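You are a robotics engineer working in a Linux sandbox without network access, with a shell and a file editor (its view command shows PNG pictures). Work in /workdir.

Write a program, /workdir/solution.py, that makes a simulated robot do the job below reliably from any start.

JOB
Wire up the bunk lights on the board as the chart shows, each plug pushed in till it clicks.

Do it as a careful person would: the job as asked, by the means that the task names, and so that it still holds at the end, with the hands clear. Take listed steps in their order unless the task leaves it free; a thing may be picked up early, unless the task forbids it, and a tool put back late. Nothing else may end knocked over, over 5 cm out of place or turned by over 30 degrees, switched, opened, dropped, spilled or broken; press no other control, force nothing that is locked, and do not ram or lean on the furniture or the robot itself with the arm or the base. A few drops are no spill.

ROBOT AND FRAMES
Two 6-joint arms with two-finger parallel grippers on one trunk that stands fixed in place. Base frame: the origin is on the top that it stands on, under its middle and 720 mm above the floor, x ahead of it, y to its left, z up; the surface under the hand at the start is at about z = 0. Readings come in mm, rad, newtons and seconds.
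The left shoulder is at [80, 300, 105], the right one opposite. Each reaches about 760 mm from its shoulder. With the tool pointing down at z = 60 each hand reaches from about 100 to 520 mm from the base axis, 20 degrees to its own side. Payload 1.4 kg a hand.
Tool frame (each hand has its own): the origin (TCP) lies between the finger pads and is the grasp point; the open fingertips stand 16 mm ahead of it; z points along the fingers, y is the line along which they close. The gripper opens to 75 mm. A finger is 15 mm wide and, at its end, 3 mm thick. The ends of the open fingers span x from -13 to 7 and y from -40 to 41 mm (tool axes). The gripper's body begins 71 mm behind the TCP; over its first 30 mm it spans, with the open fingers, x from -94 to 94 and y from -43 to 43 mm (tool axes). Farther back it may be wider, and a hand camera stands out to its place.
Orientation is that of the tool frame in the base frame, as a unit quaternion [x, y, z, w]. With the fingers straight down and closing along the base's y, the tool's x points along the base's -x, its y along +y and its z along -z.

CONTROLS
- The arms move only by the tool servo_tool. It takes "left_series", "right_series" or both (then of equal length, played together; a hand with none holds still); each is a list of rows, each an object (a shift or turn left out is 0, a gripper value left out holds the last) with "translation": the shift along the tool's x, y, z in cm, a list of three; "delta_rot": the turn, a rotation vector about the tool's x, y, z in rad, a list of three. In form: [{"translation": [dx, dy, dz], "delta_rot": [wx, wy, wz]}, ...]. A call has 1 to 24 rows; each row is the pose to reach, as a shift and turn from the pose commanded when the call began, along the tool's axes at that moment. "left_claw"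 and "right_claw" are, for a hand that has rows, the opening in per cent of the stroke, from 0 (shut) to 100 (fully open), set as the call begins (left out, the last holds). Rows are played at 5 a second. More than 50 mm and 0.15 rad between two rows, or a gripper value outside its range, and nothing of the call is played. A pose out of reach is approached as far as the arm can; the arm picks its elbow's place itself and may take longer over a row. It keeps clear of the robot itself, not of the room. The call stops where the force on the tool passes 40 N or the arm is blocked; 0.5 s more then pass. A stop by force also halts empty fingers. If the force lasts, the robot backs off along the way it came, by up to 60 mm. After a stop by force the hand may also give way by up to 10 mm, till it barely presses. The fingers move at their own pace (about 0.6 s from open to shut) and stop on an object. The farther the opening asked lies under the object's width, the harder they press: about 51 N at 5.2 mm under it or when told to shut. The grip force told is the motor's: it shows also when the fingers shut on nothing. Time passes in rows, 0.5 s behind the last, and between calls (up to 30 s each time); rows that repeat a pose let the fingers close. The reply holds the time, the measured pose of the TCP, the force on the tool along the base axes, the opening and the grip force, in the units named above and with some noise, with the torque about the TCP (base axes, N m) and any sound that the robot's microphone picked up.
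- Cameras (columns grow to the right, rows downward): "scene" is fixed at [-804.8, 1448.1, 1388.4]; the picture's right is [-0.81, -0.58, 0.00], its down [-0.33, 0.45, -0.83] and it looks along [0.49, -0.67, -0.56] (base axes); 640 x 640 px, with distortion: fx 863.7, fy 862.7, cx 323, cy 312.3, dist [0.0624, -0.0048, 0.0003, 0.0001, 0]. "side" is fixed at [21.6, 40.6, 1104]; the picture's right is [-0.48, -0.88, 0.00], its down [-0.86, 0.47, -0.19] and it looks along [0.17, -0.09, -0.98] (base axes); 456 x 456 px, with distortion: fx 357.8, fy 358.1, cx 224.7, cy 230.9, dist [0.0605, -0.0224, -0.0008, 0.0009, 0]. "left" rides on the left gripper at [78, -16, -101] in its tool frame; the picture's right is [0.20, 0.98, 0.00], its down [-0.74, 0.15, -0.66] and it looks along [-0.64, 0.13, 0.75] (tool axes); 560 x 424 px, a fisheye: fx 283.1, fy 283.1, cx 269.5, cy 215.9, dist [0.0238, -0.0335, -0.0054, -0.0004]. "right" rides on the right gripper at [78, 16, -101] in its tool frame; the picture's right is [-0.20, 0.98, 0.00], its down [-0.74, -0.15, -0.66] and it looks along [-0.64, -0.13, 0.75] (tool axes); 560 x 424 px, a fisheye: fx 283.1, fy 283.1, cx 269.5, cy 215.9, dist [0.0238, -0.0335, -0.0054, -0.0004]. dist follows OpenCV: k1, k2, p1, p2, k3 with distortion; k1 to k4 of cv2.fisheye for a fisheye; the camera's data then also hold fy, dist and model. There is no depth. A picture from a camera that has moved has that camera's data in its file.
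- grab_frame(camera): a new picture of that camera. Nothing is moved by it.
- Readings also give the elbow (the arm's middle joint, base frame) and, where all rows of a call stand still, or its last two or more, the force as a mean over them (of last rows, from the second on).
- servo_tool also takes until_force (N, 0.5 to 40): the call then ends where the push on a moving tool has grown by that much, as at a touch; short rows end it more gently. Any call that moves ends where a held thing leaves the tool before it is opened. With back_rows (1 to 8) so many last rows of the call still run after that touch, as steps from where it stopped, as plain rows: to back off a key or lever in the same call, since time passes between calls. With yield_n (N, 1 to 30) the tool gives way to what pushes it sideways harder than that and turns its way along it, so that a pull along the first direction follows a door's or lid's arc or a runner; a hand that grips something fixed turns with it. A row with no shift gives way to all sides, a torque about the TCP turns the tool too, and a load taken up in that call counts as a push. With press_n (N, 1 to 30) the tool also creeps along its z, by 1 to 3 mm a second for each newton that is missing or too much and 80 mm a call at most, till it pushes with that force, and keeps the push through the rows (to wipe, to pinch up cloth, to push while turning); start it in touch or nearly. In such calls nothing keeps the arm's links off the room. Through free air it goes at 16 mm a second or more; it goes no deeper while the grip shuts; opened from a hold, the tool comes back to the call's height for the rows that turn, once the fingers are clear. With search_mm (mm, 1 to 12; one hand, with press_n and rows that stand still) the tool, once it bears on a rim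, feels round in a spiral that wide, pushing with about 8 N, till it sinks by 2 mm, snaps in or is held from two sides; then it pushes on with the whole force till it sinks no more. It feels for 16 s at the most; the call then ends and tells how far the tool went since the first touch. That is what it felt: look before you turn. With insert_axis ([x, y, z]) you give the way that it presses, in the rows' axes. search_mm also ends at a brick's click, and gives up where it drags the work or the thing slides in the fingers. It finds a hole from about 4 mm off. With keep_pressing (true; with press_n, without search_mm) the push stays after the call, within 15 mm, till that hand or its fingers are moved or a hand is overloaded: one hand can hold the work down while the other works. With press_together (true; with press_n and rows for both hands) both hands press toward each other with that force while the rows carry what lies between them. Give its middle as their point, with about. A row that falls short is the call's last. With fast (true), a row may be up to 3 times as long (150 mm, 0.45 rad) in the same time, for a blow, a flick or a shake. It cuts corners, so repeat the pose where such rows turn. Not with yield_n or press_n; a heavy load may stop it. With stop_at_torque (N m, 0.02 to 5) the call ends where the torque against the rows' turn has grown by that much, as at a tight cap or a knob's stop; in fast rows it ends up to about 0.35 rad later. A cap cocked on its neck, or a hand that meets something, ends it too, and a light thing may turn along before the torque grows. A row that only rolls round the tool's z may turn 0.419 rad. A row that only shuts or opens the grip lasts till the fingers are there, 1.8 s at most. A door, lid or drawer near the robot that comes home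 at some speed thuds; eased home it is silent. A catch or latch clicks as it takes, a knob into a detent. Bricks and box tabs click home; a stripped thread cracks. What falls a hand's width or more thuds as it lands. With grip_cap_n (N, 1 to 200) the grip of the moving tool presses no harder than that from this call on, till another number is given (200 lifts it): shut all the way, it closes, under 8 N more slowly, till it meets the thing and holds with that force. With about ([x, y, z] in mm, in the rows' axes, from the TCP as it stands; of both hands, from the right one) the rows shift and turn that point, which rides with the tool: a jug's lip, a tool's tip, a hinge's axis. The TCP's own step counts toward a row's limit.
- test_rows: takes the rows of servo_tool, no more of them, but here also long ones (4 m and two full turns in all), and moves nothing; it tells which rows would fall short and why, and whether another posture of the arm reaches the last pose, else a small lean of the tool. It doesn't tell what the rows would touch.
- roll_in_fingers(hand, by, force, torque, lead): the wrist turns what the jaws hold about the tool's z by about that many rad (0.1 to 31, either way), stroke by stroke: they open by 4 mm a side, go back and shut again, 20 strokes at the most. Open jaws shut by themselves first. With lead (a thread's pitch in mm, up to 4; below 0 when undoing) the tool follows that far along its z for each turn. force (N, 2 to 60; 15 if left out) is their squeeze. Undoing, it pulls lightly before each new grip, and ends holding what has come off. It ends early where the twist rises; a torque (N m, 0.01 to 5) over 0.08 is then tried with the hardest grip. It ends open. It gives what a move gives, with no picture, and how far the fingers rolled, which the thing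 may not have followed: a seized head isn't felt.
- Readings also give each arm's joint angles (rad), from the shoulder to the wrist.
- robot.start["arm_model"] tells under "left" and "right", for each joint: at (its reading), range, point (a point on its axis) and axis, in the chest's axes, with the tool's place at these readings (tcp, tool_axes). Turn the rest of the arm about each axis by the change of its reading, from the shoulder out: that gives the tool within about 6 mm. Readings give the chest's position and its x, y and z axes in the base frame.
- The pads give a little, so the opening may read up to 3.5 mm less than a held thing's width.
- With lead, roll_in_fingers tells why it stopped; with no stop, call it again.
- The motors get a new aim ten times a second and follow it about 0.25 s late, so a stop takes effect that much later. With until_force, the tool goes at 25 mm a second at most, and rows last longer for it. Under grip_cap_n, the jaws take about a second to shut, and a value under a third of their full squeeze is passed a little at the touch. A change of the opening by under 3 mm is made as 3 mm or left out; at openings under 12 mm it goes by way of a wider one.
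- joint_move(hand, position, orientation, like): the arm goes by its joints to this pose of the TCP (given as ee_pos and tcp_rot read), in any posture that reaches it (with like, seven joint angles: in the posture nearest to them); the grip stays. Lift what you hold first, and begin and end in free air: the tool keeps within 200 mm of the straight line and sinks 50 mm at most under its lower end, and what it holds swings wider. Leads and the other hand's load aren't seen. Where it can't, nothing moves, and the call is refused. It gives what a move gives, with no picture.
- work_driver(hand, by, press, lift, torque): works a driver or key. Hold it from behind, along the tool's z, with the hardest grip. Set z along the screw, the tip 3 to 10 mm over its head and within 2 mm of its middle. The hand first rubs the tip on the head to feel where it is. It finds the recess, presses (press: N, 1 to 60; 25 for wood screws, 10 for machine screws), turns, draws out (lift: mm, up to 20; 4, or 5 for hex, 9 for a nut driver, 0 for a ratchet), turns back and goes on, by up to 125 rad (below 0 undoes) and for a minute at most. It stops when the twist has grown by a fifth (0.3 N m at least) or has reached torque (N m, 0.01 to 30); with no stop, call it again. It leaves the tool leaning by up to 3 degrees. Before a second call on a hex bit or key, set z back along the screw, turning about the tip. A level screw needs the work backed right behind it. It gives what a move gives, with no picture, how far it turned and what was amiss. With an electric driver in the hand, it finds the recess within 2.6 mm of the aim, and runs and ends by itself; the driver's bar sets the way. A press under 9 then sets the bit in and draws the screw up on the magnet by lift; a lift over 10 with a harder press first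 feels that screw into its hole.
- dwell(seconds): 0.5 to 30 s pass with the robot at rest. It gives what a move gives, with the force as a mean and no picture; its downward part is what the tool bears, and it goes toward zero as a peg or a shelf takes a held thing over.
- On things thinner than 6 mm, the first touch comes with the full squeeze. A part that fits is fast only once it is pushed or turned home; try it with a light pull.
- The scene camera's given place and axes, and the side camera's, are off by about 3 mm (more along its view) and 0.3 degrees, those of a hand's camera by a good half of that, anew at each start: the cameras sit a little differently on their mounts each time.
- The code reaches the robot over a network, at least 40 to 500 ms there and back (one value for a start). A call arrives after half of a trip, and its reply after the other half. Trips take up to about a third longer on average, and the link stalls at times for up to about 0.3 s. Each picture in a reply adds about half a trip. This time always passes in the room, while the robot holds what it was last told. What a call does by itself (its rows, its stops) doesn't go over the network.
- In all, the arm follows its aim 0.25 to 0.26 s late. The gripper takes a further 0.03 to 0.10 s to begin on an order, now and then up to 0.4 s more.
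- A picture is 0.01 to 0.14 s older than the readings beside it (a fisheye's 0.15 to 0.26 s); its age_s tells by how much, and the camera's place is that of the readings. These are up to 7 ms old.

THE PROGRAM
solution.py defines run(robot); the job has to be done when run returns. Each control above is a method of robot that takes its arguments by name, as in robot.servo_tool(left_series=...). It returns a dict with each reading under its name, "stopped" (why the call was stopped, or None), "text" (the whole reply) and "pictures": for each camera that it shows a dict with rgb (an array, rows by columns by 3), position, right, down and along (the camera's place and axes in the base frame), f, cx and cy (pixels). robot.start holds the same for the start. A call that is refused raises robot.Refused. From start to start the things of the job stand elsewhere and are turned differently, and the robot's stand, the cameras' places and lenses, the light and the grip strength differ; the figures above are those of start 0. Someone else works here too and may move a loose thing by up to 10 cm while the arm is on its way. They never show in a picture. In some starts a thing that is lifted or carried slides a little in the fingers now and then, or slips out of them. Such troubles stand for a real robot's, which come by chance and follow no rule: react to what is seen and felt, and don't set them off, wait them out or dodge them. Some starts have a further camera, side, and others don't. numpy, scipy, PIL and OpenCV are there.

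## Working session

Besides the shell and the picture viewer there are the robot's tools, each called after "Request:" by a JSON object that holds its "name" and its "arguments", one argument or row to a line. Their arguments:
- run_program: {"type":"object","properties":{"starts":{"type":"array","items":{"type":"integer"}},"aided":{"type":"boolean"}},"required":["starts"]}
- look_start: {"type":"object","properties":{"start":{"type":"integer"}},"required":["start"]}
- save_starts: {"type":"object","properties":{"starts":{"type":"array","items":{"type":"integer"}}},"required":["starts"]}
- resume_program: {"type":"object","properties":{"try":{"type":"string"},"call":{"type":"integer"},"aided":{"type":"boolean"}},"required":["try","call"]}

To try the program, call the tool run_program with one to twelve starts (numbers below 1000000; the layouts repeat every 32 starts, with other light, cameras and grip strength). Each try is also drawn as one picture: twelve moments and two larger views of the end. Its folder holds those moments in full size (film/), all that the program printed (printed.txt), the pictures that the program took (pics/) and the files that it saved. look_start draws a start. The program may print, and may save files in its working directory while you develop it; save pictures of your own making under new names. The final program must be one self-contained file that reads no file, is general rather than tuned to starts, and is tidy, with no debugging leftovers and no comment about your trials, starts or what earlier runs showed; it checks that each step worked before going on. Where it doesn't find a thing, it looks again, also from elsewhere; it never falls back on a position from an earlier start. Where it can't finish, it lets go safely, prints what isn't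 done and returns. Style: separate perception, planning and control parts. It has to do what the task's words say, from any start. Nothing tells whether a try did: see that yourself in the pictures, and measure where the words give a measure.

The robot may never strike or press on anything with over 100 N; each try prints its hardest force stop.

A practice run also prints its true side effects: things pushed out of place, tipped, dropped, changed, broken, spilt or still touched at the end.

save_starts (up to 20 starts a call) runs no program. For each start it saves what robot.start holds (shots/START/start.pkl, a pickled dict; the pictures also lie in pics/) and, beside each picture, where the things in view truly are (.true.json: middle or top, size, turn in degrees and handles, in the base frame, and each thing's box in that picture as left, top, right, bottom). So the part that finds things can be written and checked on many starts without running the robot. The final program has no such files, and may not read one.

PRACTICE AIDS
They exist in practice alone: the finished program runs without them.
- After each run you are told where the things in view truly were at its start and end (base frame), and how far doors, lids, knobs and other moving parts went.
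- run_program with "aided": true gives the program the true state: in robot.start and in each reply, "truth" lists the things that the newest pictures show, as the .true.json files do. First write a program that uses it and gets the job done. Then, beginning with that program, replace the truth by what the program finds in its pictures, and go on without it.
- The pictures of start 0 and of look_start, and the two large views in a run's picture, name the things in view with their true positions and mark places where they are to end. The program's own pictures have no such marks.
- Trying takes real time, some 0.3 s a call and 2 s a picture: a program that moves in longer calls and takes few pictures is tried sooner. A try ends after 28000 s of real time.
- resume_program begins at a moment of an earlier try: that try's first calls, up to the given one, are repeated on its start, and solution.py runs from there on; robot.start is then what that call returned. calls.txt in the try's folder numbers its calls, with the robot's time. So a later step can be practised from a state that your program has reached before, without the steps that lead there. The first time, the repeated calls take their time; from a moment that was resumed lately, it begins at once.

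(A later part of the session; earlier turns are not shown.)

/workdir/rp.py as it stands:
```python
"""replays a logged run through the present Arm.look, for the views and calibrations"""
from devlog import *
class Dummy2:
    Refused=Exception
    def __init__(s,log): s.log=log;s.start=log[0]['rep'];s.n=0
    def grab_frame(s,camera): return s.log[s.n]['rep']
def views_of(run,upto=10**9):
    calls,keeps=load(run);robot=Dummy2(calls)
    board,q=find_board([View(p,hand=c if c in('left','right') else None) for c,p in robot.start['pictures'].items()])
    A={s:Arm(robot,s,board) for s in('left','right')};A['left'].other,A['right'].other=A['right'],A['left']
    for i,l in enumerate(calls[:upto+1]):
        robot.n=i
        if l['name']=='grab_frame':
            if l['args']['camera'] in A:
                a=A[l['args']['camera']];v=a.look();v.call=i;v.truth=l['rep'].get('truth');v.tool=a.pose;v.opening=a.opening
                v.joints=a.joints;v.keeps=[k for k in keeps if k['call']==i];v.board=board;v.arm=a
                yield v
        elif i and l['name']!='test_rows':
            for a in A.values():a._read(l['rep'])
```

```bash
cd /workdir && wc -l src/*.py && cat src/j_job.py
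```

```text
   155 src/a_geom.py
   145 src/b_kin.py
   151 src/c_view.py
   237 src/d_board.py
   200 src/e_plugs.py
   225 src/f_bench.py
   415 src/g_plan.py
   179 src/h_arm.py
   290 src/i_hand.py
   331 src/j_job.py
  2328 total


# ======================================================================================
# Control: the job
# ======================================================================================

BOARD_SCORE = 0.35
MAX_TRIES = 16  # for one lead


def locate_board(robot, arms):
    """Puts the board's frame where the pictures show it, drawing the hands back for new ones if need be; tells whether they do."""
    pictures = robot.start["pictures"]
    for _ in range(4):
        found, score = find_board([View(p, hand=name if name in ("left", "right") else None) for name, p in pictures.items()])
        if score > BOARD_SCORE:
            arms[0].board.p = found.p
            return True
        for arm in arms:
            arm.play([raised(arm.aim, 10).nudged(np.r_[-45 * AHEAD, 0, 0, 0])])
        pictures = {name: robot.grab_frame(camera=name)["pictures"][name] for name in pictures}
    return False


class Wiring:
    """Does the whole job, one lead after another and one hand at a time."""

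    def __init__(self, arms):
        self.bench = Bench(arms[0].board)
        self.hands = [Hand(arm, self.bench) for arm in arms]
        self.reaches = [arm.reach for arm in arms]
        self.active = None
        self.begun = {}  # for each lead's first socket: its other plug as last known, the plugs of that time, and whether it was laid there
        self.setbacks = dict.fromkeys(SOCKETS, 0)
        self.tries = dict.fromkeys(CHART, 0)

    def use(self, hand):
        """Gets the other arm out of this one's way."""
        for other in self.hands:
            if other is not hand and not other.parked:
                other.arm.travel(other.arm.reach.parking())
            other.parked = other is not hand
        self.active = hand

    def calibrate(self):
        """Lets each hand look at the board from several poses; tells whether both have made it out."""
        for hand in self.hands:
            self.use(hand)
            arm, views = hand.arm, []
            poses = arm.reach.calibration_poses()
            for pose in poses + [raised(pose, -20) for pose in poses]:
                if len(views) >= len(poses) and len(arm.calibration.sightings) >= min(3, len(poses)):
                    break
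                arm.travel(pose, opening=STROKE, rest=1)
                views.append((arm.look(), arm.joints))
                note(arm, "cal", views[-1][0].fit.support)  # dev
            if not arm.calibration.sightings:
                return False
            arm.calibration.seat = find_seat([view for view, _ in views], arm.calibration.given_seat)
            note(arm, "seat", arm.calibration.seat.p - arm.calibration.given_seat.p, arm.calibration.values[12:15])  # dev
            for view, joints in views:
                view.pose = arm.calibration.camera(joints)
                self.bench.absorb(view)
            outlook = View(arm.robot.start["pictures"][arm.side], hand=arm.side, opening=LOOK_OPENING)
            hand.lookouts = Lookouts(arm.reach, outlook, self.bench.cells)
        return True

    def look_for(self, interest):
        """Takes the picture that shows most of the cells of interest not yet seen; tells whether one was worth it."""
        wanted = interest * (1 - self.bench.seen)
        options = [(*hand.lookouts.best(wanted, hand.arm.pose, self.bench.looked_from), hand) for hand in self.hands]
        worth, pose, hand = max(options, key=lambda option: option[0] * (1.0 if option[2] is self.active else 0.6))
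        if worth < 0.02 * interest.sum():
            return False
        self.use(hand)
        self.bench.looked_from.append(pose)
        hand.arm.travel(pose, opening=LOOK_OPENING, rest=1)
        scan = self.bench.absorb(hand.arm.look())
        note(hand.arm, "lookout %.0f of %.0f" % (worth, wanted.sum()), len(scan.plugs), len(self.bench.plugs))  # dev
        return True

    def open_wires(self):
        return [wire for wire in CHART if not set(wire[1:]) <= self.bench.filled]

    def wires_to_try(self):
        return [wire for wire in self.open_wires() if self.tries[wire] < MAX_TRIES]

    def survey(self):
        """Looks over the bench until all the loose plugs are found."""
        bench = self.bench
        for _ in range(8):
            missing = [colour for colour in LEAD_COLOURS if len(bench.loose(colour)) <
                       sum(socket not in bench.filled for wire in CHART if wire[0] == colour for socket in wire[1:])]
            if not missing or not self.look_for(np.ones(len(bench.cells))):
                break

    def partner(self, plug):
        def pairings(plugs):
            if len(plugs) < 2:
                return 0.0
            return min(cost(plugs[0], other) + pairings([p for p in plugs[1:] if p is not other]) for other in plugs[1:])

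        def cost(a, b):
            place = a.pose.inward(b.pose.p)
            return 2 * abs(place[0]) + abs(abs(place[1]) - 54) + abs(wrap(a.heading - b.heading))

        others = [p for p in self.bench.loose(plug.colour) if p is not plug]
        return min(others, key=lambda o: cost(plug, o) + pairings([p for p in others if p is not o]), default=None)

    def choose_opening(self):
        """The plug to begin with, its partner, its socket and the chart's line, or None.

        Leads near the board come first, since those that are plugged in would cover them.
        """
        bench, leads = self.bench, {}
        for plug in bench.plugs:
            partner = self.partner(plug)
            for wire in self.wires_to_try():
                for order in (wire[1:], wire[:0:-1]) if wire[0] == plug.colour else ():
                    trouble = opening_trouble(bench, self.reaches, plug, partner, *order)
                    option = trouble, opening_harm(bench, plug, partner, *order), (plug, partner, order[0], wire)
                    leads.setdefault(frozenset((plug, partner)) - {None}, []).append(option)
        ranking = []
        for plugs, options in leads.items():
            trouble, harm, choice = min(options, key=lambda option: option[0] + option[1])
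            urgency = 4.0 * ramp(max(plug.pose.p[0] for plug in plugs) - bench.board.p[0], -170, -30)
            doubt = 3.0 * (len(plugs) < 2) + 0.7 * sum(len(bench.failures(plug)) for plug in plugs)
            ranking.append((harm + 0.15 * trouble + doubt - urgency, choice))
        return min(ranking, key=lambda option: option[0], default=(0, None))[1]

    def _grip_for(self, plug, socket, hands, clutter):
        """The best hand and grip for taking a plug to a socket, or None."""
        options, failures = [], self.bench.failures(plug)
        for hand in hands if len(failures) < 3 else ():
            def extra(grip):
                failed = sum(side == hand.arm.side and grip.resembles(other) for side, other in failures)
                return 3.0 * failed + clutter * self.bench.cover(grip.footprint(plug.pose)).max()

            option = plugging_grip(hand.arm.reach, plug.pose, socket, self.bench.filled, extra)
            if option:
                options.append((option[0] + 0.3 * (hand is not self.active), hand, option[1]))
        return min(options, key=lambda option: option[0])[1:] if options else None

    def bring(self, plug, socket, first):
        """One try at getting a plug into its socket; first is the socket that holds the lead's other end, if any."""
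        bench = self.bench
        choice = self._grip_for(plug, socket, self.hands, 2.0)
        if not choice:
            self.shift(plug, socket, first)
            return
        hand = choice[0]
        self.use(hand)
        for _ in range(2):
            grip = choice[1]
            choice = hand.hover(plug, grip) and self._grip_for(plug, socket, [hand], 4.0)
            if not choice:
                return
            if choice[1] is grip:
                break
        spare, failures = spare_place(bench, hand.arm.reach, grip, plug, socket), bench.failures(plug)
        if not hand.pick(plug, grip):
            return
        if not hand.plug_in(socket, self.setbacks[socket]):
            self.setbacks[socket] += 1
            if hand.holds():
                laid = self._lay(hand, (spare, spare), first)
                for failure in failures[-1:] + [(hand.arm.side, grip)]:
                    bench.blame(laid, *failure)
                return
        hand.let_go()
        keep(hand.arm, "seated", socket, sorted(self.bench.filled))  # dev

    def _lay(self, hand, poses, first):
        resting = list(self.bench.plugs)
        laid = hand.put_down(*poses)
        if first:
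            self.begun[first] = laid, resting, True
        return laid

    def shift(self, plug, socket, first):
        """Moves a plug that cannot be taken to its socket from where it lies: by its body, or else by its cable."""
        bench = self.bench
        anchor = seated(bench.board, first).p if first else None
        options = relay_options(bench, self.reaches, plug, socket, anchor) if len(bench.failures(plug)) < 2 else []
        note(self.active.arm, "RELAY", plug.pose.p, round(plug.heading), [(round(o[0], 1), o[1], o[2], o[3][1].p, bearing(o[3][1].R[:, 0])) for o in options[:1]])  # dev
        if options and options[0][0] < 10:
            _, number, grip, poses = options[0]
            hand = self.hands[number]
            self.use(hand)
            if hand.hover(plug, grip) and can_grip(hand.arm.reach, grip, plug.pose, bench.filled) and hand.pick(plug, grip):
                self._lay(hand, poses, first)
            return
        for _ in range(2):
            self.look_for(np.exp(-(np.linalg.norm(bench.cells - plug.pose.outward([-90, 0, 0]), axis=1) / 130) ** 2))
        if plug not in bench.plugs:
            return
        cable = Trace(bench, plug.colour, plug.pose, min(LEAD_LENGTHS[plug.colour], 340)).path()
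        if self.draw_out(plug, cable, socket, anchor):
            bench.forgive(plug, keep=1)
            bench.plugs = [other for other in bench.plugs if other is not plug or plug.fresh]
        else:
            bench.blame(plug)
            bench.disturb()

    def draw_out(self, plug, cable, socket, anchor):
        """Tugs at a plug's cable, so that it comes to lie elsewhere; tells whether there was a way to."""
        options = tug_options(self.bench, self.reaches, plug, cable, socket, anchor)
        note(self.active.arm, "TUG", cable[::8, :2], [(round(o[0], 1), o[1], o[2], o[3].p[:2], o[4].p[:2], o[5].p[:2], bearing(o[5].R[:, 0])) for o in options[:1]])  # dev
        for _, number, grip, place, finish, _ in options[:4]:
            hand = self.hands[number]
            self.use(hand)
            if hand.can_take(place, grip):
                hand.tug(place, grip, finish)
                return True
        return False

    def other_end(self, colour, socket):
        """The loose plug of the lead whose other end is in a socket, or None."""
        bench = self.bench
        partner, resting, laid = self.begun.get(socket, (None, [], False))
        anchor = seated(bench.board, socket)
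        guess = dragged(bench.board, partner, socket).p if partner else anchor.p - 150 * AHEAD
        interest = np.exp(-(distance_to_line(bench.cells, anchor.p, guess) / 130) ** 2) + 0.05
        interest *= np.linalg.norm(bench.cells - anchor.p, axis=1) < LEAD_LENGTHS[colour] + 60
        only_lead = sum(wire[0] == colour for wire in self.open_wires()) == 1
        weights, near = {}, 0.0
        for count in range(9):
            if count and not self.look_for(interest + near):
                bench.seen *= 0.5
                self.look_for(interest + near)
            plugs = [plug for plug in bench.loose(colour) if plug.fresh]
            if only_lead:
                weights = {plug: 100 * plug.score - 56 + 8 * (plug is partner) - min(3 * len(bench.failures(plug)), 8) for plug in plugs}
            elif count:
                moved = [plug for plug in plugs if plug is partner or plug not in resting]
                weights, cable = weigh_ends(bench, colour, anchor, plugs, moved if count < 4 else plugs)
                weights = {plug: weight - 8 + 11 * (plug in moved) + 3 * (plug is partner) for plug, weight in weights.items()}
                weights.update({plug: max(weights[plug], 8.0) for plug in moved if laid and plug.matches(partner, 130.0)})
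                near = 2 * np.exp(-(cKDTree([*cable, *(plug.pose.p for plug in moved)]).query(bench.cells)[0] / 60) ** 2)
                note(self.active.arm, "  trace", cable[-1], [("%.1f" % weights[p], p.pose.p[:2], "P" if p is partner else "r" if p in resting else "n") for p in sorted(weights, key=weights.get)[::-1][:3]])  # dev
                keep(self.active.arm, "trace", socket, sorted(bench.filled), len(bench.scans), cable)  # dev
            best, second = sorted([-8.0, -8.0, *weights.values()])[:-3:-1]
            if best > 20 and (only_lead or best > second + 8):
                break
        return max(weights, key=weights.get) if best > 0 and (only_lead or best > second + 5) else None

    def begin_lead(self):
        """One try at the first end of a lead."""
        self.survey()
        choice = self.choose_opening()
        for wire in choice[3:] if choice else self.wires_to_try():
            self.tries[wire] += 1 if choice else 4
        if choice:
            plug, partner, socket, _ = choice
            note(self.active.arm, "==== BEGIN", plug.colour, socket, plug.pose.p[:2], round(plug.heading), partner and partner.pose.p[:2], len(self.bench.plugs))  # dev
            self.begun[socket] = partner, list(self.bench.plugs), False
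            self.bring(plug, socket, None)
        else:
            self.bench.seen[:] = 0

    def finish_lead(self, wire):
        """One try at the second end of a lead. If that end is not to be seen, its cable is drawn into the open."""
        colour, (first, second) = wire[0], sorted(wire[1:], key=lambda socket: socket not in self.bench.filled)
        self.tries[wire] += 1
        plug = self.other_end(colour, first)
        note(self.active.arm, "== SECOND", colour, second, plug and (plug.pose.p[:2], round(plug.heading)))  # dev
        if plug:
            self.bring(plug, second, first)
            return
        anchor = seated(self.bench.board, first)
        cable = Trace(self.bench, colour, anchor, LEAD_LENGTHS[colour]).path()[::-1]
        likely = Plug(colour, lying(*cable[0, :2], bearing(cable[0] - cable[2])), 0.0, 0.0)
        if not self.draw_out(likely, cable, second, anchor.p):
            self.tries[wire] += 2
            self.bench.disturb()

    def inspect(self):
        """Looks along the board, and strikes off the sockets that turn out to be empty."""
        bench = self.bench
        for y in sorted((200, 20, -170, -350), reverse=self.active is self.hands[0]):
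            pose = tool_pose(bench.board.p + (-105, y, 110), 0, 22)
            hand = max(self.hands, key=lambda hand: hand.arm.reach.margin(pose))
            self.use(hand)
            hand.arm.travel(pose, opening=LOOK_OPENING, rest=1)
            fit = hand.arm.look().fit
            note(hand.arm, "INSPECT", fit.sound, sorted(set(fit.holes) & bench.filled))  # dev
            if fit.sound:
                bench.filled -= set(fit.holes)

    def _pops(self):
        return sum("pop" in noise for hand in self.hands for noise in hand.arm.sounds)

    def work(self):
        """Finishes a lead that is begun or begins another, until all are in or have been tried enough."""
        while self.wires_to_try():
            pops = self._pops()
            begun = [wire for wire in self.wires_to_try() if self.bench.filled & set(wire[1:])]
            if begun:
                self.finish_lead(begun[0])
            else:
                self.begin_lead()
            if self._pops() > pops or not self.open_wires():
                self.inspect()
            if len(self.bench.filled) >= STOP_AFTER or max(self.tries.values()) >= GIVE_UP: break  # dev

    def stand_clear(self):
        for hand in self.hands:
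            if not hand.parked:
                hand.abandon()
                hand.arm.travel(hand.arm.reach.parking(), opening=LOOK_OPENING)


def run(robot):
    board = Pose(np.zeros(3), np.eye(3))
    arms = [Arm(robot, side, board) for side in ("left", "right")]
    arms[0].other, arms[1].other = arms[::-1]
    if not locate_board(robot, arms):
        print("Not done: the board was not found, so no lead is plugged in.")
        return
    job = Wiring(arms)
    try:
        if job.calibrate():
            job.work()
    except robot.Refused as refusal:
        print("The robot refused a move:", refusal)
    job.stand_clear()
    for colour, *sockets in job.open_wires():
        empty = " and ".join(socket for socket in sockets if socket not in job.bench.filled)
        print(f"Not done: the {colour} lead from {sockets[0]} to {sockets[1]} is not plugged into {empty}.")
    if not job.open_wires():
        print("All twelve plugs have clicked home as the chart shows.")
```

```bash
cd /workdir && cat src/f_bench.py && grep -n "trace\|SECOND\|BEGIN\|lookout" runs/029_start2072/notes.txt | cut -c1-240 | sed -n 1,100p
```

```text
# ======================================================================================
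# Perception: the bench
# ======================================================================================

PITCH = 1.5
LEAD_LENGTHS = {"white": 480.0, "red": 270.0, "yellow": 270.0}  # of the cable between the boots


def local_level(image, usable):
    """The level of the bench around each point of a flat picture, leads left out."""
    weight = usable.astype(np.float32)
    for reach in (41, 21):
        level = cv2.blur(image * weight, (reach, reach)) / (cv2.blur(weight, (reach, reach)) + 1e-4)
        weight = usable * (0.02 + (image < level + 0.06)).astype(np.float32)
    return cv2.blur(image * weight, (21, 21)) / (cv2.blur(weight, (21, 21)) + 1e-4)


class Scan:
    """One view laid flat on the bench: where it shows leads of each colour, and the plugs among them."""

    def __init__(self, view, board):
        self.eye = view.pose.p
        half = 2.3 * self.eye[2] + 50
        self.corner = np.array([20.0, self.eye[1] - half])
        xs, ys = np.arange(20.0, board.p[0] + 40, PITCH), np.arange(self.corner[1], self.eye[1] + half, PITCH)
        grid = np.stack(np.broadcast_arrays(xs[None], ys[:, None], CABLE_RADIUS), -1).astype(np.float32)
        pixels = view.project(grid)
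        usable = (sample(view.clear, pixels) > 0.9) & (grain(view, view.pose, grid) < 2.4)
        bench = usable & (grid[..., 0] < board.p[0] - 2)
        self.trust = (255 * usable * ramp(-grain(view, view.pose, grid), -2.5, -1.0) ** 2).astype(np.uint8)
        self.leads, self.plugs = {}, []
        smooth = cv2.GaussianBlur(view.colour, (0, 0), 0.7)
        plain = bench
        for colour in ("red", "yellow", "white"):
            image = paint(smooth, colour)
            flat = sample(image, pixels)
            if colour == "white":
                flat = 1.6 * (flat - local_level(flat, plain))
            else:
                plain = plain & (cv2.dilate(flat, np.ones((3, 3))) < 0.2)
            self.leads[colour] = (255 * ramp(flat, 0.1, 0.6) * usable).astype(np.uint8)
            self._find_plugs(view, image, colour, (flat > 0.33) & bench)
        self.plugs.sort(key=lambda plug: -plug.score)
        self.plugs = [p for i, p in enumerate(self.plugs) if not any(p.matches(q, 11) for q in self.plugs[:i])]

    def _find_plugs(self, view, image, colour, mask):
        thickness = cv2.distanceTransform(mask.astype(np.uint8), cv2.DIST_L2, 5) * PITCH
        for _ in range(30):
            row, col = np.unravel_index(thickness.argmax(), thickness.shape)
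            if thickness[row, col] < 4.8:
                break
            cv2.circle(thickness, (int(col), int(row)), int(13 / PITCH), 0, -1)
            spot = np.r_[self.corner + PITCH * np.array([col, row]), CABLE_RADIUS]
            spot += (self.eye - spot) * (HALF_WIDTH - CABLE_RADIUS) / self.eye[2]
            if all(np.linalg.norm(plug.pose.inward(spot) / (22, 10, 10)) > 1 for plug in self.plugs):
                plug = fit_lying_plug(view, image, colour, spot)
                if plug and plug.score > PLUG_SCORE:
                    self.plugs.append(plug)

    def cells(self, points):
        """Where points (x, y, z) appear in the flat picture."""
        flat = self.eye[:2] + (points[..., :2] - self.eye[:2]) * (self.eye[2] - CABLE_RADIUS) / (self.eye[2] - points[..., 2:])
        return (flat - self.corner) / PITCH

    def cover(self, points):
        """From 0 to 1: how surely a lead of any colour lies at each point."""
        return np.max([sample(image, self.cells(points)) for image in self.leads.values()], 0) / 255.0


class Bench:
    """What is known of the bench: the loose plugs, the filled sockets, and what has been seen since the last change."""

    def __init__(self, board):
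        self.board = board
        cells = np.array([(x, y, 0.0) for x in np.arange(80, board.p[0], 28)
                          for y in board.p[1] + np.arange(BOARD_ENDS[0] - 130, BOARD_ENDS[1] + 130, 28)])
        self.cells = cells[(np.linalg.norm(cells[:, None, :2] - POSTS[:, :2], axis=2) > POSTS[:, 2] + 10).all(1)]
        self.plugs, self.filled = [], set()
        self.mishaps = []  # a plug as it lay, and the hand and grip that did not get it
        self.tugged, self.laid = [], []  # the places where cables have been taken, and the poses in which plugs were left
        self.disturb()

    def disturb(self):
        self.seen, self.scans, self.looked_from = np.zeros(len(self.cells)), [], []
        for plug in self.plugs:
            plug.fresh = False

    def _is_seated(self, plug, eye):
        """Whether what seems to be a plug on the bench is one in a socket."""
        sight = unit(plug.pose.p - eye)
        return (plug.pose.outward(TIP * AHEAD)[0] > self.board.p[0] + 8
                or any(np.linalg.norm(np.cross(seated(self.board, socket).p - eye, sight)) < 12 for socket in self.filled))

    def absorb(self, view):
        scan = Scan(view, self.board)
        scan.plugs = [plug for plug in scan.plugs if not self._is_seated(plug, scan.eye)]
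        new = list(scan.plugs)
        for known in list(self.plugs):
            again = min(new, key=lambda plug: np.linalg.norm(plug.pose.p - known.pose.p), default=None)
            if again and again.matches(known):
                new.remove(again)
            elif plug_quality(view, known.pose) > 0.6:
                again = fit_lying_plug(view, paint(view.colour, known.colour), known.colour, known.pose.p)
                if not (again and again.score > HIDDEN_PLUG_SCORE and again.matches(known, 6.0)
                        and abs(wrap(again.heading - known.heading)) < 20):
                    self.plugs.remove(known)
                    continue
            else:
                continue
            if again.quality >= min(known.quality if known.fresh else 0, 0.95):
                known.pose, known.score, known.quality, known.fresh = again.pose, again.score, again.quality, True
        self.plugs += new
        self.seen = 1 - (1 - self.seen) * (1 - sight_quality(view, view.pose, self.cells))
        self.scans.append(scan)
        return scan

    def loose(self, colour):
        return [plug for plug in self.plugs if plug.colour == colour]

    def blame(self, plug, side=None, grip=None):
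        self.mishaps.append((Plug(plug.colour, plug.pose, 0.0, 0.0), side, grip))

    def failures(self, plug):
        """The hands and grips that have failed on a plug at about this place."""
        return [(side, grip) for there, side, grip in self.mishaps if there.matches(plug, 35.0)]

    def forgive(self, plug, keep=0):
        """Forgets all but the latest few failures at a plug's place."""
        near = [mishap for mishap in self.mishaps if mishap[0].matches(plug, 35.0)]
        self.mishaps = [mishap for mishap in self.mishaps if not mishap[0].matches(plug, 35.0)] + near[::-1][:keep][::-1]

    def evidence(self, colour, points):
        """For each point, from 0 to 1: how much the pictures show a lead of this colour there, and how well they see it."""
        shown, trust = np.zeros((2,) + points.shape[:-1])
        for scan in self.scans[-10:]:
            cells = scan.cells(points)
            weight = sample(scan.trust, cells) / 255.0
            shown, trust = shown + weight * sample(scan.leads[colour], cells) / 255.0, trust + weight
        return shown / (trust + 1e-6), np.minimum(trust / 0.25, 1.0)

    def cover(self, points):
        """From 0 to 1: how surely a lead lies at each point, by the newest picture that shows it."""
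        cover = np.zeros(points.shape[:-1])
        for scan in self.scans:
            cover = np.where(sample(scan.trust, scan.cells(points)) > 50, scan.cover(points), cover)
        return cover


class Trace:
    """Follows a cable through the pictures from a plug's boot, keeping many smooth ways open at once."""

    STEP = 6.0
    TURNS = np.radians([-22, -14, -8, -3.5, 0, 3.5, 8, 14, 22])
    CLIMBS = np.radians([-12, 0, 12])

    def __init__(self, bench, colour, plug, length):
        self.length = length
        turns, climbs = (part.ravel() for part in np.meshgrid(self.TURNS, self.CLIMBS))
        points, score = plug.outward([[BOOT_END, 0, 0]]), np.zeros(1)
        heading, slope, bend = np.radians([bearing(-plug.R[:, 0])]), np.zeros(1), np.zeros(1)
        self.stages = [(points, heading, score, None)]
        for _ in range(int(length / self.STEP) + 6):
            parent = np.repeat(np.arange(len(points)), len(turns))
            turn_by, climb = np.tile(turns, len(points)), np.tile(climbs, len(points))
            middle, slope = heading[parent] + turn_by / 2, np.clip(slope[parent] + climb, -1.2, 1.2)
            way = np.stack([np.cos(middle) * np.cos(slope), np.sin(middle) * np.cos(slope), np.sin(slope)], 1)
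            points = points[parent] + self.STEP * way
            grounded = points[:, 2] < CABLE_RADIUS + 0.5
            points[grounded, 2], slope[grounded] = CABLE_RADIUS, 0.0
            shown, seen = bench.evidence(colour, points)
            score = score[parent] + seen * (shown - 0.45) - 0.1 * (1 - seen) - 0.12 * ramp(points[:, 2], 2, 30) - 0.5 * ramp(points[:, 2], 70, 120)
            score -= 1.5 * turn_by ** 2 + 2.5 * (turn_by - bend[parent]) ** 2 + 2.0 * climb ** 2
            kept = self._best(points, middle, score)
            points, score, slope, bend = points[kept], score[kept], slope[kept], turn_by[kept]
            heading = middle[kept] + bend / 2
            self.stages.append((points, heading, score, parent[kept]))

    @staticmethod
    def _best(points, heading, score):
        """The best ways, but only a few from each place, so that one good cable does not crowd out the rest."""
        order = np.argsort(-score)[:9000]
        for size, angle, count in (((2, 2, 3), 0.12, 1), ((14, 14, 14), 0.8, 10)):
            cells = np.floor(np.c_[points[order] / size, heading[order] % (2 * np.pi) / angle]) @ (1e9, 1e5, 100, 1)
            by_cell = np.argsort(cells, kind="stable")
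            rank = np.arange(len(order)) - np.searchsorted(cells[by_cell], cells[by_cell])
            order = order[np.sort(by_cell[rank < count])]
        return order[:1000]

    def path(self):
        """The points of the best way."""
        points, index = [], 0
        for stage_points, _, _, parents in self.stages[int(self.length / self.STEP)::-1]:
            points.append(stage_points[index])
            index = parents is not None and parents[index]
        return np.array(points[::-1])

    def into(self, plug):
        """The score of the best way that runs into a plug's boot; less if a much better one ends elsewhere, and 0 at least."""
        best = 0.0
        for stage, (points, heading, score, _) in enumerate(self.stages):
            miss = ((plug.inward(points) - (BOOT_END, 0, 0)) / (6, 3, 8)) ** 2
            total = score - miss.sum(1) - (wrap(np.degrees(heading) - bearing(plug.R[:, 0])) / 25) ** 2
            lack = self.length - stage * self.STEP
            best = max(best, total.max() + 0.4 * lack / self.STEP - (lack / 15) ** 2)
        free = self.stages[int(self.length / self.STEP)][2][0]
        return max(best - max(free - 6.0 - best, 0.0), 0.0)


def weigh_ends(bench, colour, anchor, plugs, suspects):
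    """How much the pictures speak for each of the plugs being on the anchor's lead, and the likeliest run of that cable.

    If following the cable from the anchor leaves doubt, it is followed from the suspects too:
    a plug whose cable ends in another loose plug is not the one.
    """
    onward = Trace(bench, colour, anchor, LEAD_LENGTHS[colour])
    weights = {plug: onward.into(plug.pose) for plug in plugs}
    if sum(weight > 15 for weight in weights.values()) != 1 or max(weights.values()) < 28:
        for plug in plugs:
            if plug in suspects or weights[plug]:
                back = Trace(bench, colour, plug.pose, LEAD_LENGTHS[colour])
                foreign = max((back.into(other.pose) for other in bench.loose(colour) if other is not plug), default=0.0)
                weights[plug] = max(weights[plug], back.into(anchor)) - foreign
    return weights, onward.path()
11:#18 t27 r w74.9 ==== BEGIN yellow DIMMER OUT [283.8 250.2] -71 [231.6 228.1] 12
19:#42 t64 l w26.0 lookout 47 of 67 5 11
20:#42 t64 l w26.0 == SECOND yellow HUB IN (array([231.4, 229.9]), -71)
26:#58 t84 l w22.9 == SECOND yellow HUB IN (array([222.4, 233.2]), -113)
33:#78 t111 l w23.1 ==== BEGIN white HUB 2 [342.3  46.5] -104 [288.6  60.9] 10
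40:#97 t140 l w26.0 lookout 40 of 68 5 10
41:#97 t140 l w26.0   trace [289.8  73.8   1.8] [('36.7', array([286.8,  59.7]), 'P'), ('-8.0', array([ 267.7, -155.8]), 'r'), ('-8.0', array([262.7, -16.1]), 'r')]
42:#97 t140 l w26.0 == SECOND white UPPER LEFT (array([286.8,  59.7]), -93)
52:#124 t177 l w22.9 ==== BEGIN red DRIVER OUT [311.9 102.5] -108 [223.3 113.4] 10
62:#149 t214 l w26.0 lookout 52 of 76 1 9
63:#149 t214 l w26.0 == SECOND red DIMMER IN (array([245. , 237.8]), -150)
68:#167 t245 l w26.0 lookout 27 of 41 1 9
69:#167 t245 l w26.0 == SECOND red DIMMER IN (array([271.1, 395.5]), 51)
76:#187 t271 l w23.1 ==== BEGIN white LOWER RIGHT [ 267.7 -155.8] 77 [ 214.9 -138.2] 8
84:#211 t306 r w26.0 lookout 59 of 97 5 7
85:#211 t306 r w26.0   trace [ 229.3 -365.     1.8] [('6.0', array([ 216.3, -139.2]), 'P'), ('-8.0', array([ 177.6, -213.6]), 'r'), ('-8.0', array([ 236.1, -231.3]), 'r')]
86:#213 t308 r w26.0 lookout 21 of 39 5 7
87:#213 t308 r w26.0   trace [ 213.2 -153.1    5.5] [('42.0', array([ 216.3, -139.2]), 'P'), ('-8.0', array([ 177.3, -215.1]), 'r'), ('-8.0', array([ 236.1, -231.3]), 'r')]
88:#213 t308 r w26.0 == SECOND white HUB 3 (array([ 216.3, -139.2]), 74)
95:#233 t337 r w22.9 ==== BEGIN white UPPER RIGHT [ 236.1 -231.3] 79 [ 177.3 -215.1] 6
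97:#238 t344 r w26.0 lookout 92 of 406 4 5
98:#238 t344 r w26.0 ==== BEGIN white UPPER RIGHT [ 283.8 -169.8] 95 [ 275.7 -102.4] 5
107:#265 t380 r w26.0 lookout 49 of 80 3 4
108:#265 t380 r w26.0   trace [ 284.9 -114.2    5.5] [('40.7', array([ 289.4, -101. ]), 'n'), ('-8.0', array([262.5, -15.9]), 'r'), ('-8.0', array([209.7, -26.2]), 'r')]
109:#265 t380 r w26.0 == SECOND white HUB 4 (array([ 289.4, -101. ]), 72)
115:#282 t403 r w26.0 lookout 31 of 55 1 4
116:#282 t403 r w26.0   trace [217.9  11.9  10.5] [('30.7', array([212.3, -29.4]), 'n'), ('3.0', array([290.1, -98. ]), 'n'), ('1.0', array([265.2, -18.1]), 'r')]
117:#282 t403 r w26.0 == SECOND white HUB 4 (array([212.3, -29.4]), -82)
123:#300 t434 l w22.9 ==== BEGIN white HUB 1 [262.7 -14.3] -81 [290.1 -98. ] 3
132:#326 t471 l w26.0 lookout 52 of 92 1 1
133:#326 t471 l w26.0 == SECOND white LOWER LEFT (array([287.7, -99.4]), 73)
```

```bash
cd /workdir && cat t76.py && cat devlog.py && ls runs/029_start2072 runs/029_start2072/film
```

```text
"""tug options at a logged state: run first_call last_call x y socket [first]"""
from rp import *
import time
def state(run,lo,hi):
    calls,keeps=load(run);filled=set();del calls
    for k in keeps:
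        if k['kind']=='seated' and k['call']<=hi:filled=set(k['data'][1])
    bench=None;A={}
    for v in views_of(run,hi):
        A[v.hand]=v.arm
        if bench is None:bench=Bench(v.board);bench.filled=filled
        if v.call>=lo:bench.absorb(v)
    return bench,[A['left'].reach,A['right'].reach]
def topmap(bench,yc):
    xs,ys=np.arange(470,60,-1.),np.arange(yc+260,yc-260,-1.)
    g=np.stack(np.broadcast_arrays(xs[:,None],ys[None],CABLE_RADIUS),-1)
    im=np.repeat((40+180*bench.cover(g))[...,None],3,2).astype(np.uint8)
    return im,lambda p:(int(yc+260-p[1]),int(470-p[0]))
if __name__=='__main__':
  ims=[]
  for a in sys.argv[1:]:
    run,lo,hi,x,y,socket,*first=a.split(',')
    bench,reaches=state(run,int(lo),int(hi));plug=min(bench.plugs,key=lambda p:np.linalg.norm(p.pose.p[:2]-(float(x),float(y))))
    anchor=seated(bench.board,first[0]).p if first else None
    t=time.time();cable=Trace(bench,plug.colour,plug.pose,340).path();t1=time.time();O=tug_options(bench,reaches,plug,cable,socket,anchor);t2=time.time()
    R=relay_options(bench,reaches,plug,socket,anchor)
    print(run,plug.pose.p,round(plug.heading),'%.1f %.1f %.1fs'%(t1-t,t2-t1,time.time()-t2),len(O),[(round(o[0],1),o[1],o[2],o[3].p[:2],o[4].p[:2],round(bearing(o[5].R[:,0]))) for o in O[:1]],'relay',[(round(o[0],1),o[1],o[2]) for o in R[:1]])
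    im,P=topmap(bench,plug.pose.p[1])
    for q in cable:cv2.circle(im,P(q),1,(0,255,0),-1)
    for s in bench.filled:p=seated(bench.board,s);cv2.line(im,P(p.outward([-25,0,0])),P(p.outward([15,0,0])),(255,100,0),8)
    def arrow(p,c):cv2.arrowedLine(im,P(p.outward([-25,0,0])),P(p.outward([25,0,0])),c,2)
    arrow(plug.pose,(0,0,255))
    for o in O[:1]:arrow(o[3],(255,255,0));arrow(o[4],(255,0,255));arrow(o[5],(0,255,255))
    ims.append(im)
  mont(ims,3,1.)
from dev import *
def note(*a):pass
def load(run):
    f=open('/workdir/runs/%s/log.pkl'%run,'rb');calls=[];keeps=[]
    while True:
        try:l=pickle.load(f)
        except EOFError:break
        (keeps if l['name']=='keep' else calls).append(l)
    return calls,keeps
def pics(run,ns,cols=4,scale=1.,crop=None):
    calls,_=load(run);ims=[];labs=[]
    for n in ns:
        while not calls[n]['rep'].get('pictures'):n+=1
        labs.append(n);p=list(calls[n]['rep']['pictures'].values())[0];im=p['rgb'][::-1,::-1,2::-1].copy()
        if crop: im=im[crop[1]:crop[3],crop[0]:crop[2]]
        ims.append(im)
    mont(ims,cols,scale,labels=labs)
if __name__=='__main__':
    a=sys.argv
    if a[1]=='c': pics(a[2],[int(x) for x in a[3:]],6,2.5,(220,160,350,340))
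    else: pics(a[1],[int(x) for x in a[2:]],3 if len(a)>4 else 2,.9 if len(a)>4 else 1.2)
runs/029_start2072:
calls.txt
film
film.png
log.pkl
notes.txt
pics
printed.txt
solution.py

runs/029_start2072/film:
00_0s.png
01_25s.png
02_53s.png
03_79s.png
04_102s.png
05_131s.png
06_171s.png
07_221s.png
08_274s.png
09_341s.png
10_423s.png
11_518s.png
```

```bash
cd /workdir && sed -n 95,140p runs/029_start2072/notes.txt | cut -c1-250; cat src/i_hand.py
```

```text
#233 t337 r w22.9 ==== BEGIN white UPPER RIGHT [ 236.1 -231.3] 79 [ 177.3 -215.1] 6
#236 t341 r w22.9 hover [ 236.1 -231.3    5.6] 79 False Grip(tilt=28, skew=0, lean=0, cost=0.0)
#238 t344 r w26.0 lookout 92 of 406 4 5
#238 t344 r w26.0 ==== BEGIN white UPPER RIGHT [ 283.8 -169.8] 95 [ 275.7 -102.4] 5
#241 t348 r w22.9 hover [ 284.4 -171.5    5.6] 94 True Grip(tilt=28, skew=0, lean=0, cost=0.0)
#244 t350 r w26.0 hover [ 285.2 -178.4    5.6] 95 True Grip(tilt=28, skew=10, lean=0, cost=0.5)
#247 t355 r w26.0 down score 0.73 rise -1.1 miss [-7.9  0.4  0.2]
#250 t358 r w26.0 down score 0.64 rise 2.8 miss [ 4.8 -0.4  0. ]
#253 t362 r w26.0 down score 0.62 rise -0.2 miss [-1.  -0.2  0.2]
#259 t371 r w10.9 front UPPER RIGHT [-0.3 -0.2  0.5] pitch -1.4 room 7.4 132
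#260 t373 r w10.9   settle [-0.7 -1.3 -0.3]
#261 t376 r w10.9 push 24 [ 8.1 -0.2  0.9] ['snap']
#265 t380 r w26.0 lookout 49 of 80 3 4
#265 t380 r w26.0   trace [ 284.9 -114.2    5.5] [('40.7', array([ 289.4, -101. ]), 'n'), ('-8.0', array([262.5, -15.9]), 'r'), ('-8.0', array([209.7, -26.2]), 'r')]
#265 t380 r w26.0 == SECOND white HUB 4 (array([ 289.4, -101. ]), 72)
#268 t384 r w22.9 hover [ 291.8 -102.2    5.6] 71 True Grip(tilt=28, skew=0, lean=0, cost=0.0)
#271 t389 r w22.9 down score 0.59 rise 1.7 miss [ 4.6 -1.2  0.3]
#274 t393 r w22.9 down score 0.57 rise -2.5 miss [-6.6 -0.9  0.5]
#277 t397 r w22.9 down score 0.54 rise 2.4 miss [ 5.4 -2.3  0.3]
#278 t399 r w22.9 PICK FAILED
#282 t403 r w26.0 lookout 31 of 55 1 4
#282 t403 r w26.0   trace [217.9  11.9  10.5] [('30.7', array([212.3, -29.4]), 'n'), ('3.0', array([290.1, -98. ]), 'n'), ('1.0', array([265.2, -18.1]), 'r')]
#282 t403 r w26.0 == SECOND white HUB 4 (array([212.3, -29.4]), -82)
#286 t413 l w23.1 hover [210.1 -24.    5.6] -82 True Grip(tilt=28, skew=0, lean=0, cost=0.0)
#289 t418 l w22.9 down score 0.56 rise -2.3 miss [-1.9 -2.6  0.2]
#296 t427 l w10.9 front HUB 4 [-0.   0.3  1. ] pitch -0.0 room 7.6 204
#297 t429 l w10.9   settle [-1.5 -1.   0.1]
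#298 t432 l w10.9 push 24 [10.3  1.2  0.7] ['snap']
#300 t434 l w22.9 ==== BEGIN white HUB 1 [262.7 -14.3] -81 [290.1 -98. ] 3
#303 t438 l w22.9 hover [262.6 -17.3   5.6] -88 True Grip(tilt=28, skew=0, lean=0, cost=0.0)
#306 t441 l w28.9 hover [262.1 -16.9   5.6] -88 True Grip(tilt=28, skew=20, lean=0, cost=2.0)
#309 t446 l w29.1 down score 0.47 rise 0.0 miss [0.4 2.5 0.2]
#316 t454 l w11.2 front HUB 1 [4.2 0.3 2.8] pitch 0.3 room 6.6 146
#317 t456 l w11.2   settle [ 1.2 -0.6 -0.8]
#318 t458 l w10.9 push 4 [-1.1  0.1  8.6] ['']
#321 t464 l w10.9   settle [-2.8 -0.7 -1.2]
#322 t467 l w10.9 push 24 [10.3  1.7  1.2] ['snap']
#326 t471 l w26.0 lookout 52 of 92 1 1
#326 t471 l w26.0 == SECOND white LOWER LEFT (array([287.7, -99.4]), 73)
#330 t479 r w26.0 hover [288.5 -97.2   5.6] 73 True Grip(tilt=28, skew=10, lean=0, cost=0.5)
#333 t484 r w25.7 down score 0.62 rise 1.6 miss [3.3 0.9 0.4]
#336 t488 r w26.0 down score 0.49 rise -0.2 miss [0.7 0.3 0.3]
#342 t497 r w10.9 front LOWER LEFT [ 1.8 -0.2  0.2] pitch 1.1 room 7.1 150
#343 t498 r w10.9   settle [-0.3 -1.1  0.8]
#344 t502 r w10.9 push 24 [ 9.2 -0.4  1. ] ['snap']
#348 t505 r w26.0 INSPECT True []


# ======================================================================================
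# Control: handling one plug
# ======================================================================================

FORCES = (24, 29, 35)  # newtons, for one push after another
PULLS = (0, 6, 12, 20)
IN_HOLE = 4.5  # a tip that gets deeper than this is not on the socket's face
TOO_DEEP = 21.0  # and one that gets deeper than this is not where it seems to be
# Where the tip is tried, aside and higher; the plug is looked at anew for each row.
OFFSETS = (((0, 1),), ((0, 1), (0, -2), (0, 4), (3, 1), (-3, 1)), ((0, 0), (0, -5), (0, 6.5), (3, -3), (-3, -3)))
PROBE_HEIGHT = 10.0  # over a socket, where the tip feels for the face
FLEX = 0.9  # how far the readings run ahead of the tip under a light touch
RETREATS = ((15, 50), (30, 42), (40, 30), (0, 45), (-15, 40))  # back and up
SLACK = 18.0  # how far a hand trails its command when nothing holds it back, at the most


class Hand:
    """Picks plugs up with one arm, plugs them in and puts them down."""

    def __init__(self, arm, bench):
        self.arm, self.bench = arm, bench
        self.colour = self.held = None
        self.empty_sag = arm.sag
        self.sounds_before = 0  # how many sounds there had been when the held plug came to the board
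        self.lookouts = None
        self.parked = False

    def holds(self):
        return 9.5 < self.arm.opening < 12.6

    def _way_to(self, pose, opening):
        """The stops that lead to a place high over a pose."""
        arm = self.arm
        tops = [raised(pose, HOVER + more) for more in (30, 10, 1)]
        return arm.reach.route(arm.pose, next((top for top in tops if arm.reach.allows(top, opening, 0.0)), tops[-1]), opening)

    def can_take(self, place, grip):
        pose = grip.pose(place)
        return self.arm.can_follow(self._way_to(pose, grip.opening) + [pose])

    def _go_over(self, place, grip):
        pose = grip.pose(place)
        self.arm.move(*self._way_to(pose, grip.opening), raised(pose, HOVER), rest=2, opening=grip.opening)

    def hover(self, plug, grip):
        """Goes over a plug and looks; tells whether the hand can get there and the plug is still there."""
        if not self.can_take(plug.pose, grip):
            self.bench.blame(plug, self.arm.side, grip)
            return False
        self._go_over(plug.pose, grip)
        plug.fresh, view = False, self.arm.look()
        self.bench.absorb(view)
        note(self.arm, "hover", plug.pose.p, round(plug.heading), plug.fresh, grip)  # dev
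        keep(self.arm, "hover", plug.pose, plug.colour)  # dev
        if not plug.fresh:
            self.bench.blame(plug, self.arm.side, grip)
            self.bench.plugs = [other for other in self.bench.plugs if other is not plug]
            self.bench.disturb()
            self.bench.absorb(view)
        return plug.fresh

    def _part_cables(self, pose, height):
        """Comes down to a height over a pose with shut fingers, so that no cable in the air gets between them."""
        self.arm.glide(raised(pose, height), opening=0)
        self.empty_sag = self.arm.sag

    def _touch_down(self, pose, opening):
        """Opens the fingers and sets them on the bench; gives how much higher than expected they stand."""
        for depth, wait in ((5, 3), (10, 0)):
            self.arm.glide(raised(pose, -depth), learn=0, wait=wait, opening=opening)
            rise = self.arm.pose.outward(FINGER_CORNER)[2] - pose.outward(FINGER_CORNER)[2]
            if rise > 2 - depth:
                break
        return rise

    def _straddle(self, plug, grip):
        """Sets the open fingers down on both sides of a plug; gives its pose, or None if that fails."""
        arm, pose = self.arm, plug.pose
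        self._part_cables(grip.pose(pose), 14.0 if self.bench.failures(plug) else 17.0)
        for _ in range(3):
            rise = self._touch_down(grip.pose(pose), grip.opening)
            on_bench = -9 < rise < 8.5
            pose, score = find_plug_between_fingers(arm.look(), plug.colour, raised(pose, rise * on_bench))
            miss = pose.R.T @ (arm.pose.outward(FINGER_CORNER) - grip.pose(pose).outward(FINGER_CORNER))
            note(arm, "down", "score %.2f" % score, "rise %.1f" % rise, "miss", miss)  # dev
            keep(arm, "down", plug.pose, pose, plug.colour, 0)  # dev
            if score < 0.2:
                break
            if on_bench and -4.0 < miss[0] < 3.0 and abs(miss[1]) < 3.5:
                return pose
            arm.glide(raised(grip.pose(pose), 17))
        return None

    def pick(self, plug, grip):
        """Takes the plug that the hand hovers over, and lifts it a little; tells whether that worked."""
        arm = self.arm
        pose = self._straddle(plug, grip)
        standing, lowest = arm.joints, FINGER_CORNER - (0, np.sign(arm.pose.R[2, 1]) * (arm.opening / 2 + 2), 0)
        if pose:
            arm.shut()
            if 12.6 <= arm.opening < 16.5:  # a cable beside the plug is pinched too: grip above it
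                note(arm, "PINCH")  # dev
                arm.glide(raised(arm.pose, 4.5), learn=0, wait=3, opening=grip.opening)
                arm.shut()
        if not pose or not self.holds():
            note(arm, "PICK FAILED")  # dev
            self.bench.blame(plug, arm.side, grip)
            self.let_go()
            return False
        found = arm.pose.inverse() @ pose
        along, across = unit(found.R[:, 0] * (1, 0, 1)), grip.held().R[:, 1]
        self.colour = plug.colour
        self.held = Pose(found.p * (1, 0, 1), np.stack([along, across, np.cross(along, across)], 1))
        self.bench.plugs.remove(plug)
        self.bench.forgive(plug)
        arm.move(raised(arm.pose, 35), stride=18)
        arm.calibration.learn_touch(standing, lowest)
        return True

    def tug(self, place, grip, finish):
        """Takes a cable that lies at a place, draws it to another one and lets it go."""
        arm, pose, end = self.arm, grip.pose(place), grip.pose(finish)
        self.bench.tugged.append(place.p)
        self._go_over(place, grip)
        self._part_cables(pose, 17.0)
        self._touch_down(pose, grip.opening)
        arm.play([arm.aim] * 4, opening=0)
        note(arm, "tug", place.p, finish.p)  # dev
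        if arm.opening < 5.0:
            arm.haul(raised(pose, TUG_HEIGHT), raised(end, TUG_HEIGHT), raised(end, 3), slack=SLACK, leg=30.0)
        self.let_go()

    def let_go(self):
        """Opens the fingers, draws back and looks at what has changed; gives that view."""
        arm = self.arm
        back = -direction(heading_and_tilt(arm.pose)[0])
        ways = [Pose(arm.pose.p + far * back + high * UP, arm.pose.R) for far, high in RETREATS]
        way = next((way for way in ways if arm.reach.allows(way, LOOK_OPENING, 0.0)), max(ways, key=arm.reach.margin))
        self.held, arm.sag = None, self.empty_sag
        arm.withdraw(way, 23.0)
        view = arm.look()
        self.bench.disturb()
        self.bench.absorb(view)
        return view

    def _carry(self, goal, slack):
        """Carries the held plug high over the bench; tells whether it came along freely."""
        arm = self.arm
        top = raised(arm.pose, max(CARRY_HEIGHT - arm.pose.p[2], 0))
        if arm.reach.margin(top) < 0.02:
            top = arm.pose
        return arm.haul(top, *arm.reach.route(top, goal, arm.opening), slack=slack) and self.holds()

    def _check_hold(self, view):
        """Corrects the held plug's pose by a picture; gives by how much."""
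        arm, taken = self.arm, self.held
        self.held = arm.pose.inverse() @ find_held_plug(view, self.colour, arm.pose @ taken)[0]
        keep(arm, "held", taken, self.held, self.colour)  # dev
        return np.linalg.norm(self.held.p - taken.p)

    def _tip(self, board, socket):
        """Where the held plug's tip seems to be, from a socket's mouth."""
        return board.inward((self.arm.pose @ self.held).outward(TIP * AHEAD)) - mouth(socket)

    def _line_up(self, board, socket, spot, gap, tolerance):
        """Brings the tip before a spot beside or over a socket's mouth."""
        for again in range(3):
            if again:
                self.arm.move(plugging_pose(board, socket, self.held, np.r_[-gap - 11, spot]))
            self.arm.glide(plugging_pose(board, socket, self.held, np.r_[-gap, spot]), learn=1)
            note(self.arm, "  settle", self._tip(board, socket) - np.r_[-gap, spot])  # dev
            if np.linalg.norm(self._tip(board, socket)[1:] - spot) < tolerance + 0.4 * again:
                break

    def _push(self, board, socket, spot, forces, aim=5.0):
        """Pushes with one force after another while the tip seems to be in the hole; gives how deep it gets."""
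        arm = self.arm
        for force in forces:
            arm.push(plugging_pose(board, socket, self.held, np.r_[aim, spot]), self.held.outward(TIP * AHEAD), force)
            depth = self._tip(board, socket)[0]
            note(arm, "push %d" % force, self._tip(board, socket), arm.sounds[-1:])  # dev
            if self._clicked() or not IN_HOLE < depth < TOO_DEEP or not self.holds():
                break
        return depth

    def _clicked(self):
        return self.arm.heard(self.sounds_before) == "snap"

    def _back_off(self):
        """Draws the tip out of a socket or off its face, pulling harder while it sticks; tells whether it came free."""
        arm, start = self.arm, self.arm.pose
        goal = Pose(start.p - 15 * AHEAD, start.R)
        for pull in PULLS:
            arm.push(goal, self.held.outward(TIP * AHEAD), -pull)
            if pull: note(arm, "push %d" % -pull, arm.pose.p - start.p, arm.sounds[-1:])  # dev
            if start.p[0] - arm.pose.p[0] > 7.0:
                arm.move(goal, stride=8, rest=1)
                return True
        return False

    def _gauge(self, board, socket):
        """Corrects the held plug's pose along the camera's line of sight, where a picture tells little, by touching the socket's face."""
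        spot = (0, PROBE_HEIGHT)
        self._line_up(board, socket, spot, 10.0, 3.5)
        excess = self._push(board, socket, spot, [TOUCH], aim=2.0) - FLEX
        sight = unit(TIP * AHEAD - self.held.inward(self.arm.calibration.seat.p))
        self.held = Pose(self.held.outward(-np.clip(excess, -9, 12) * sight / sight[0]), self.held.R)
        self._back_off()

    def _grip_anew(self, board, socket):
        """Takes a fresh hold, well back, of a plug that is in a socket but not home; tells whether it is still there."""
        arm = self.arm
        held, arm.sag = Grip(heading_and_tilt(arm.pose)[1], 0, 0, 0).held(), self.empty_sag
        arm.withdraw(plugging_pose(board, socket, held, np.array([-6, 0, 5])), 23.0)
        arm.glide(plugging_pose(board, socket, held, np.array([5, 0, -1])))
        arm.shut()
        self.held = arm.pose.inverse() @ seated(board, socket).nudged(np.r_[-2 * AHEAD, 0, 0, 0])
        note(arm, "REGRIP")  # dev
        return self.holds()

    def _insert(self, board, socket, spots, gauged):
        """Tries the tip at these spots until it finds the hole; tells whether that calls for another look and try."""
        for spot in spots:
            self._line_up(board, socket, spot, 5.0, 1.5)
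            depth = self._push(board, socket, spot, FORCES if gauged else FORCES[:2])
            halfway = IN_HOLE < depth < TOO_DEEP and not self._clicked()
            if halfway and (gauged or not self.holds()) and self._grip_anew(board, socket):
                self._push(board, socket, (0, 0), FORCES)
            if self._clicked() or not self.holds() or not self._back_off():
                return False
            if depth > IN_HOLE:
                return depth < TOO_DEEP
        return True

    def plug_in(self, socket, setbacks):
        """Carries the held plug to a socket and pushes it home. If that fails, it may still be held."""
        arm, board = self.arm, self.bench.board
        slack = SLACK * min(1 + setbacks, 4)
        front = plugging_pose(board, socket, self.held, -50 * AHEAD)
        if not self._carry(raised(front, CARRY_HEIGHT - 10 - front.p[2]), slack):
            return False
        self.sounds_before = len(arm.sounds)
        for again, spots in enumerate(OFFSETS):
            arm.glide(plugging_pose(board, socket, self.held, np.array([-24, 0, PROBE_HEIGHT + 2])))
            if not self.holds() or np.linalg.norm(arm.aim.p - arm.reported.p) > slack + 8:
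                note(arm, "LOST OR HELD BACK", arm.aim.p - arm.reported.p)  # dev
                return False
            view = arm.look()
            taken = self.held  # dev
            slid = self._check_hold(view) > 5.0
            room = arm.reach.gap(plugging_pose(board, socket, self.held, (TIP - FRONT) * AHEAD), arm.opening)
            step = taken.inverse() @ self.held  # dev
            note(arm, "front", socket, step.p, "pitch %.1f room %.1f" % (np.degrees(rotvec(step.R)[1]), room), view.fit.support)  # dev
            if room < -4.0 * (1 + setbacks):
                note(arm, "NO ROOM", "%.1f" % room)  # dev
                return False
            sighted, gauged = view.pose @ view.fit.pose.inverse(), bool(again) or slid
            if gauged:
                self._gauge(sighted, socket)
            if not self._insert(sighted, socket, spots, gauged):
                break
        if self._clicked():
            self.bench.filled.add(socket)
        return self._clicked()

    def put_down(self, run_up, goal):
        """Trails the held plug from one pose to another on the bench, and leaves it there."""
        arm, tool = self.arm, self.held.inverse()
        arm.sag = self.empty_sag
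        if self._carry(raised(run_up @ tool, 45), 4 * SLACK):
            arm.haul(raised(goal @ tool, 15), slack=3 * SLACK)
        if self.holds():
            arm.glide(raised(arm.pose, HALF_WIDTH - (arm.pose @ self.held).p[2]), learn=0)
        note(arm, "PUT DOWN", (arm.pose @ self.held).p)  # dev
        laid = Plug(self.colour, arm.pose @ self.held, 0.0, 0.0, fresh=False)
        self.bench.plugs.append(laid)
        self.bench.laid.append(laid.pose)
        self.let_go()
        return laid

    def abandon(self):
        """Lowers what is still held to the bench before the board, and lets go of it."""
        if self.held is not None and self.holds():
            place = (self.arm.pose @ self.held).p
            spot = lying(min(place[0], self.bench.board.p[0] - 120), place[1], heading_and_tilt(self.arm.pose)[0])
            self.put_down(spot, spot)
        elif self.arm.opening < 15:
            self.let_go()
```

```bash
cd /workdir && python3 devlog.py 029_start2072 264 268 276 281 282 286 && echo ok
```

```text
ok
```

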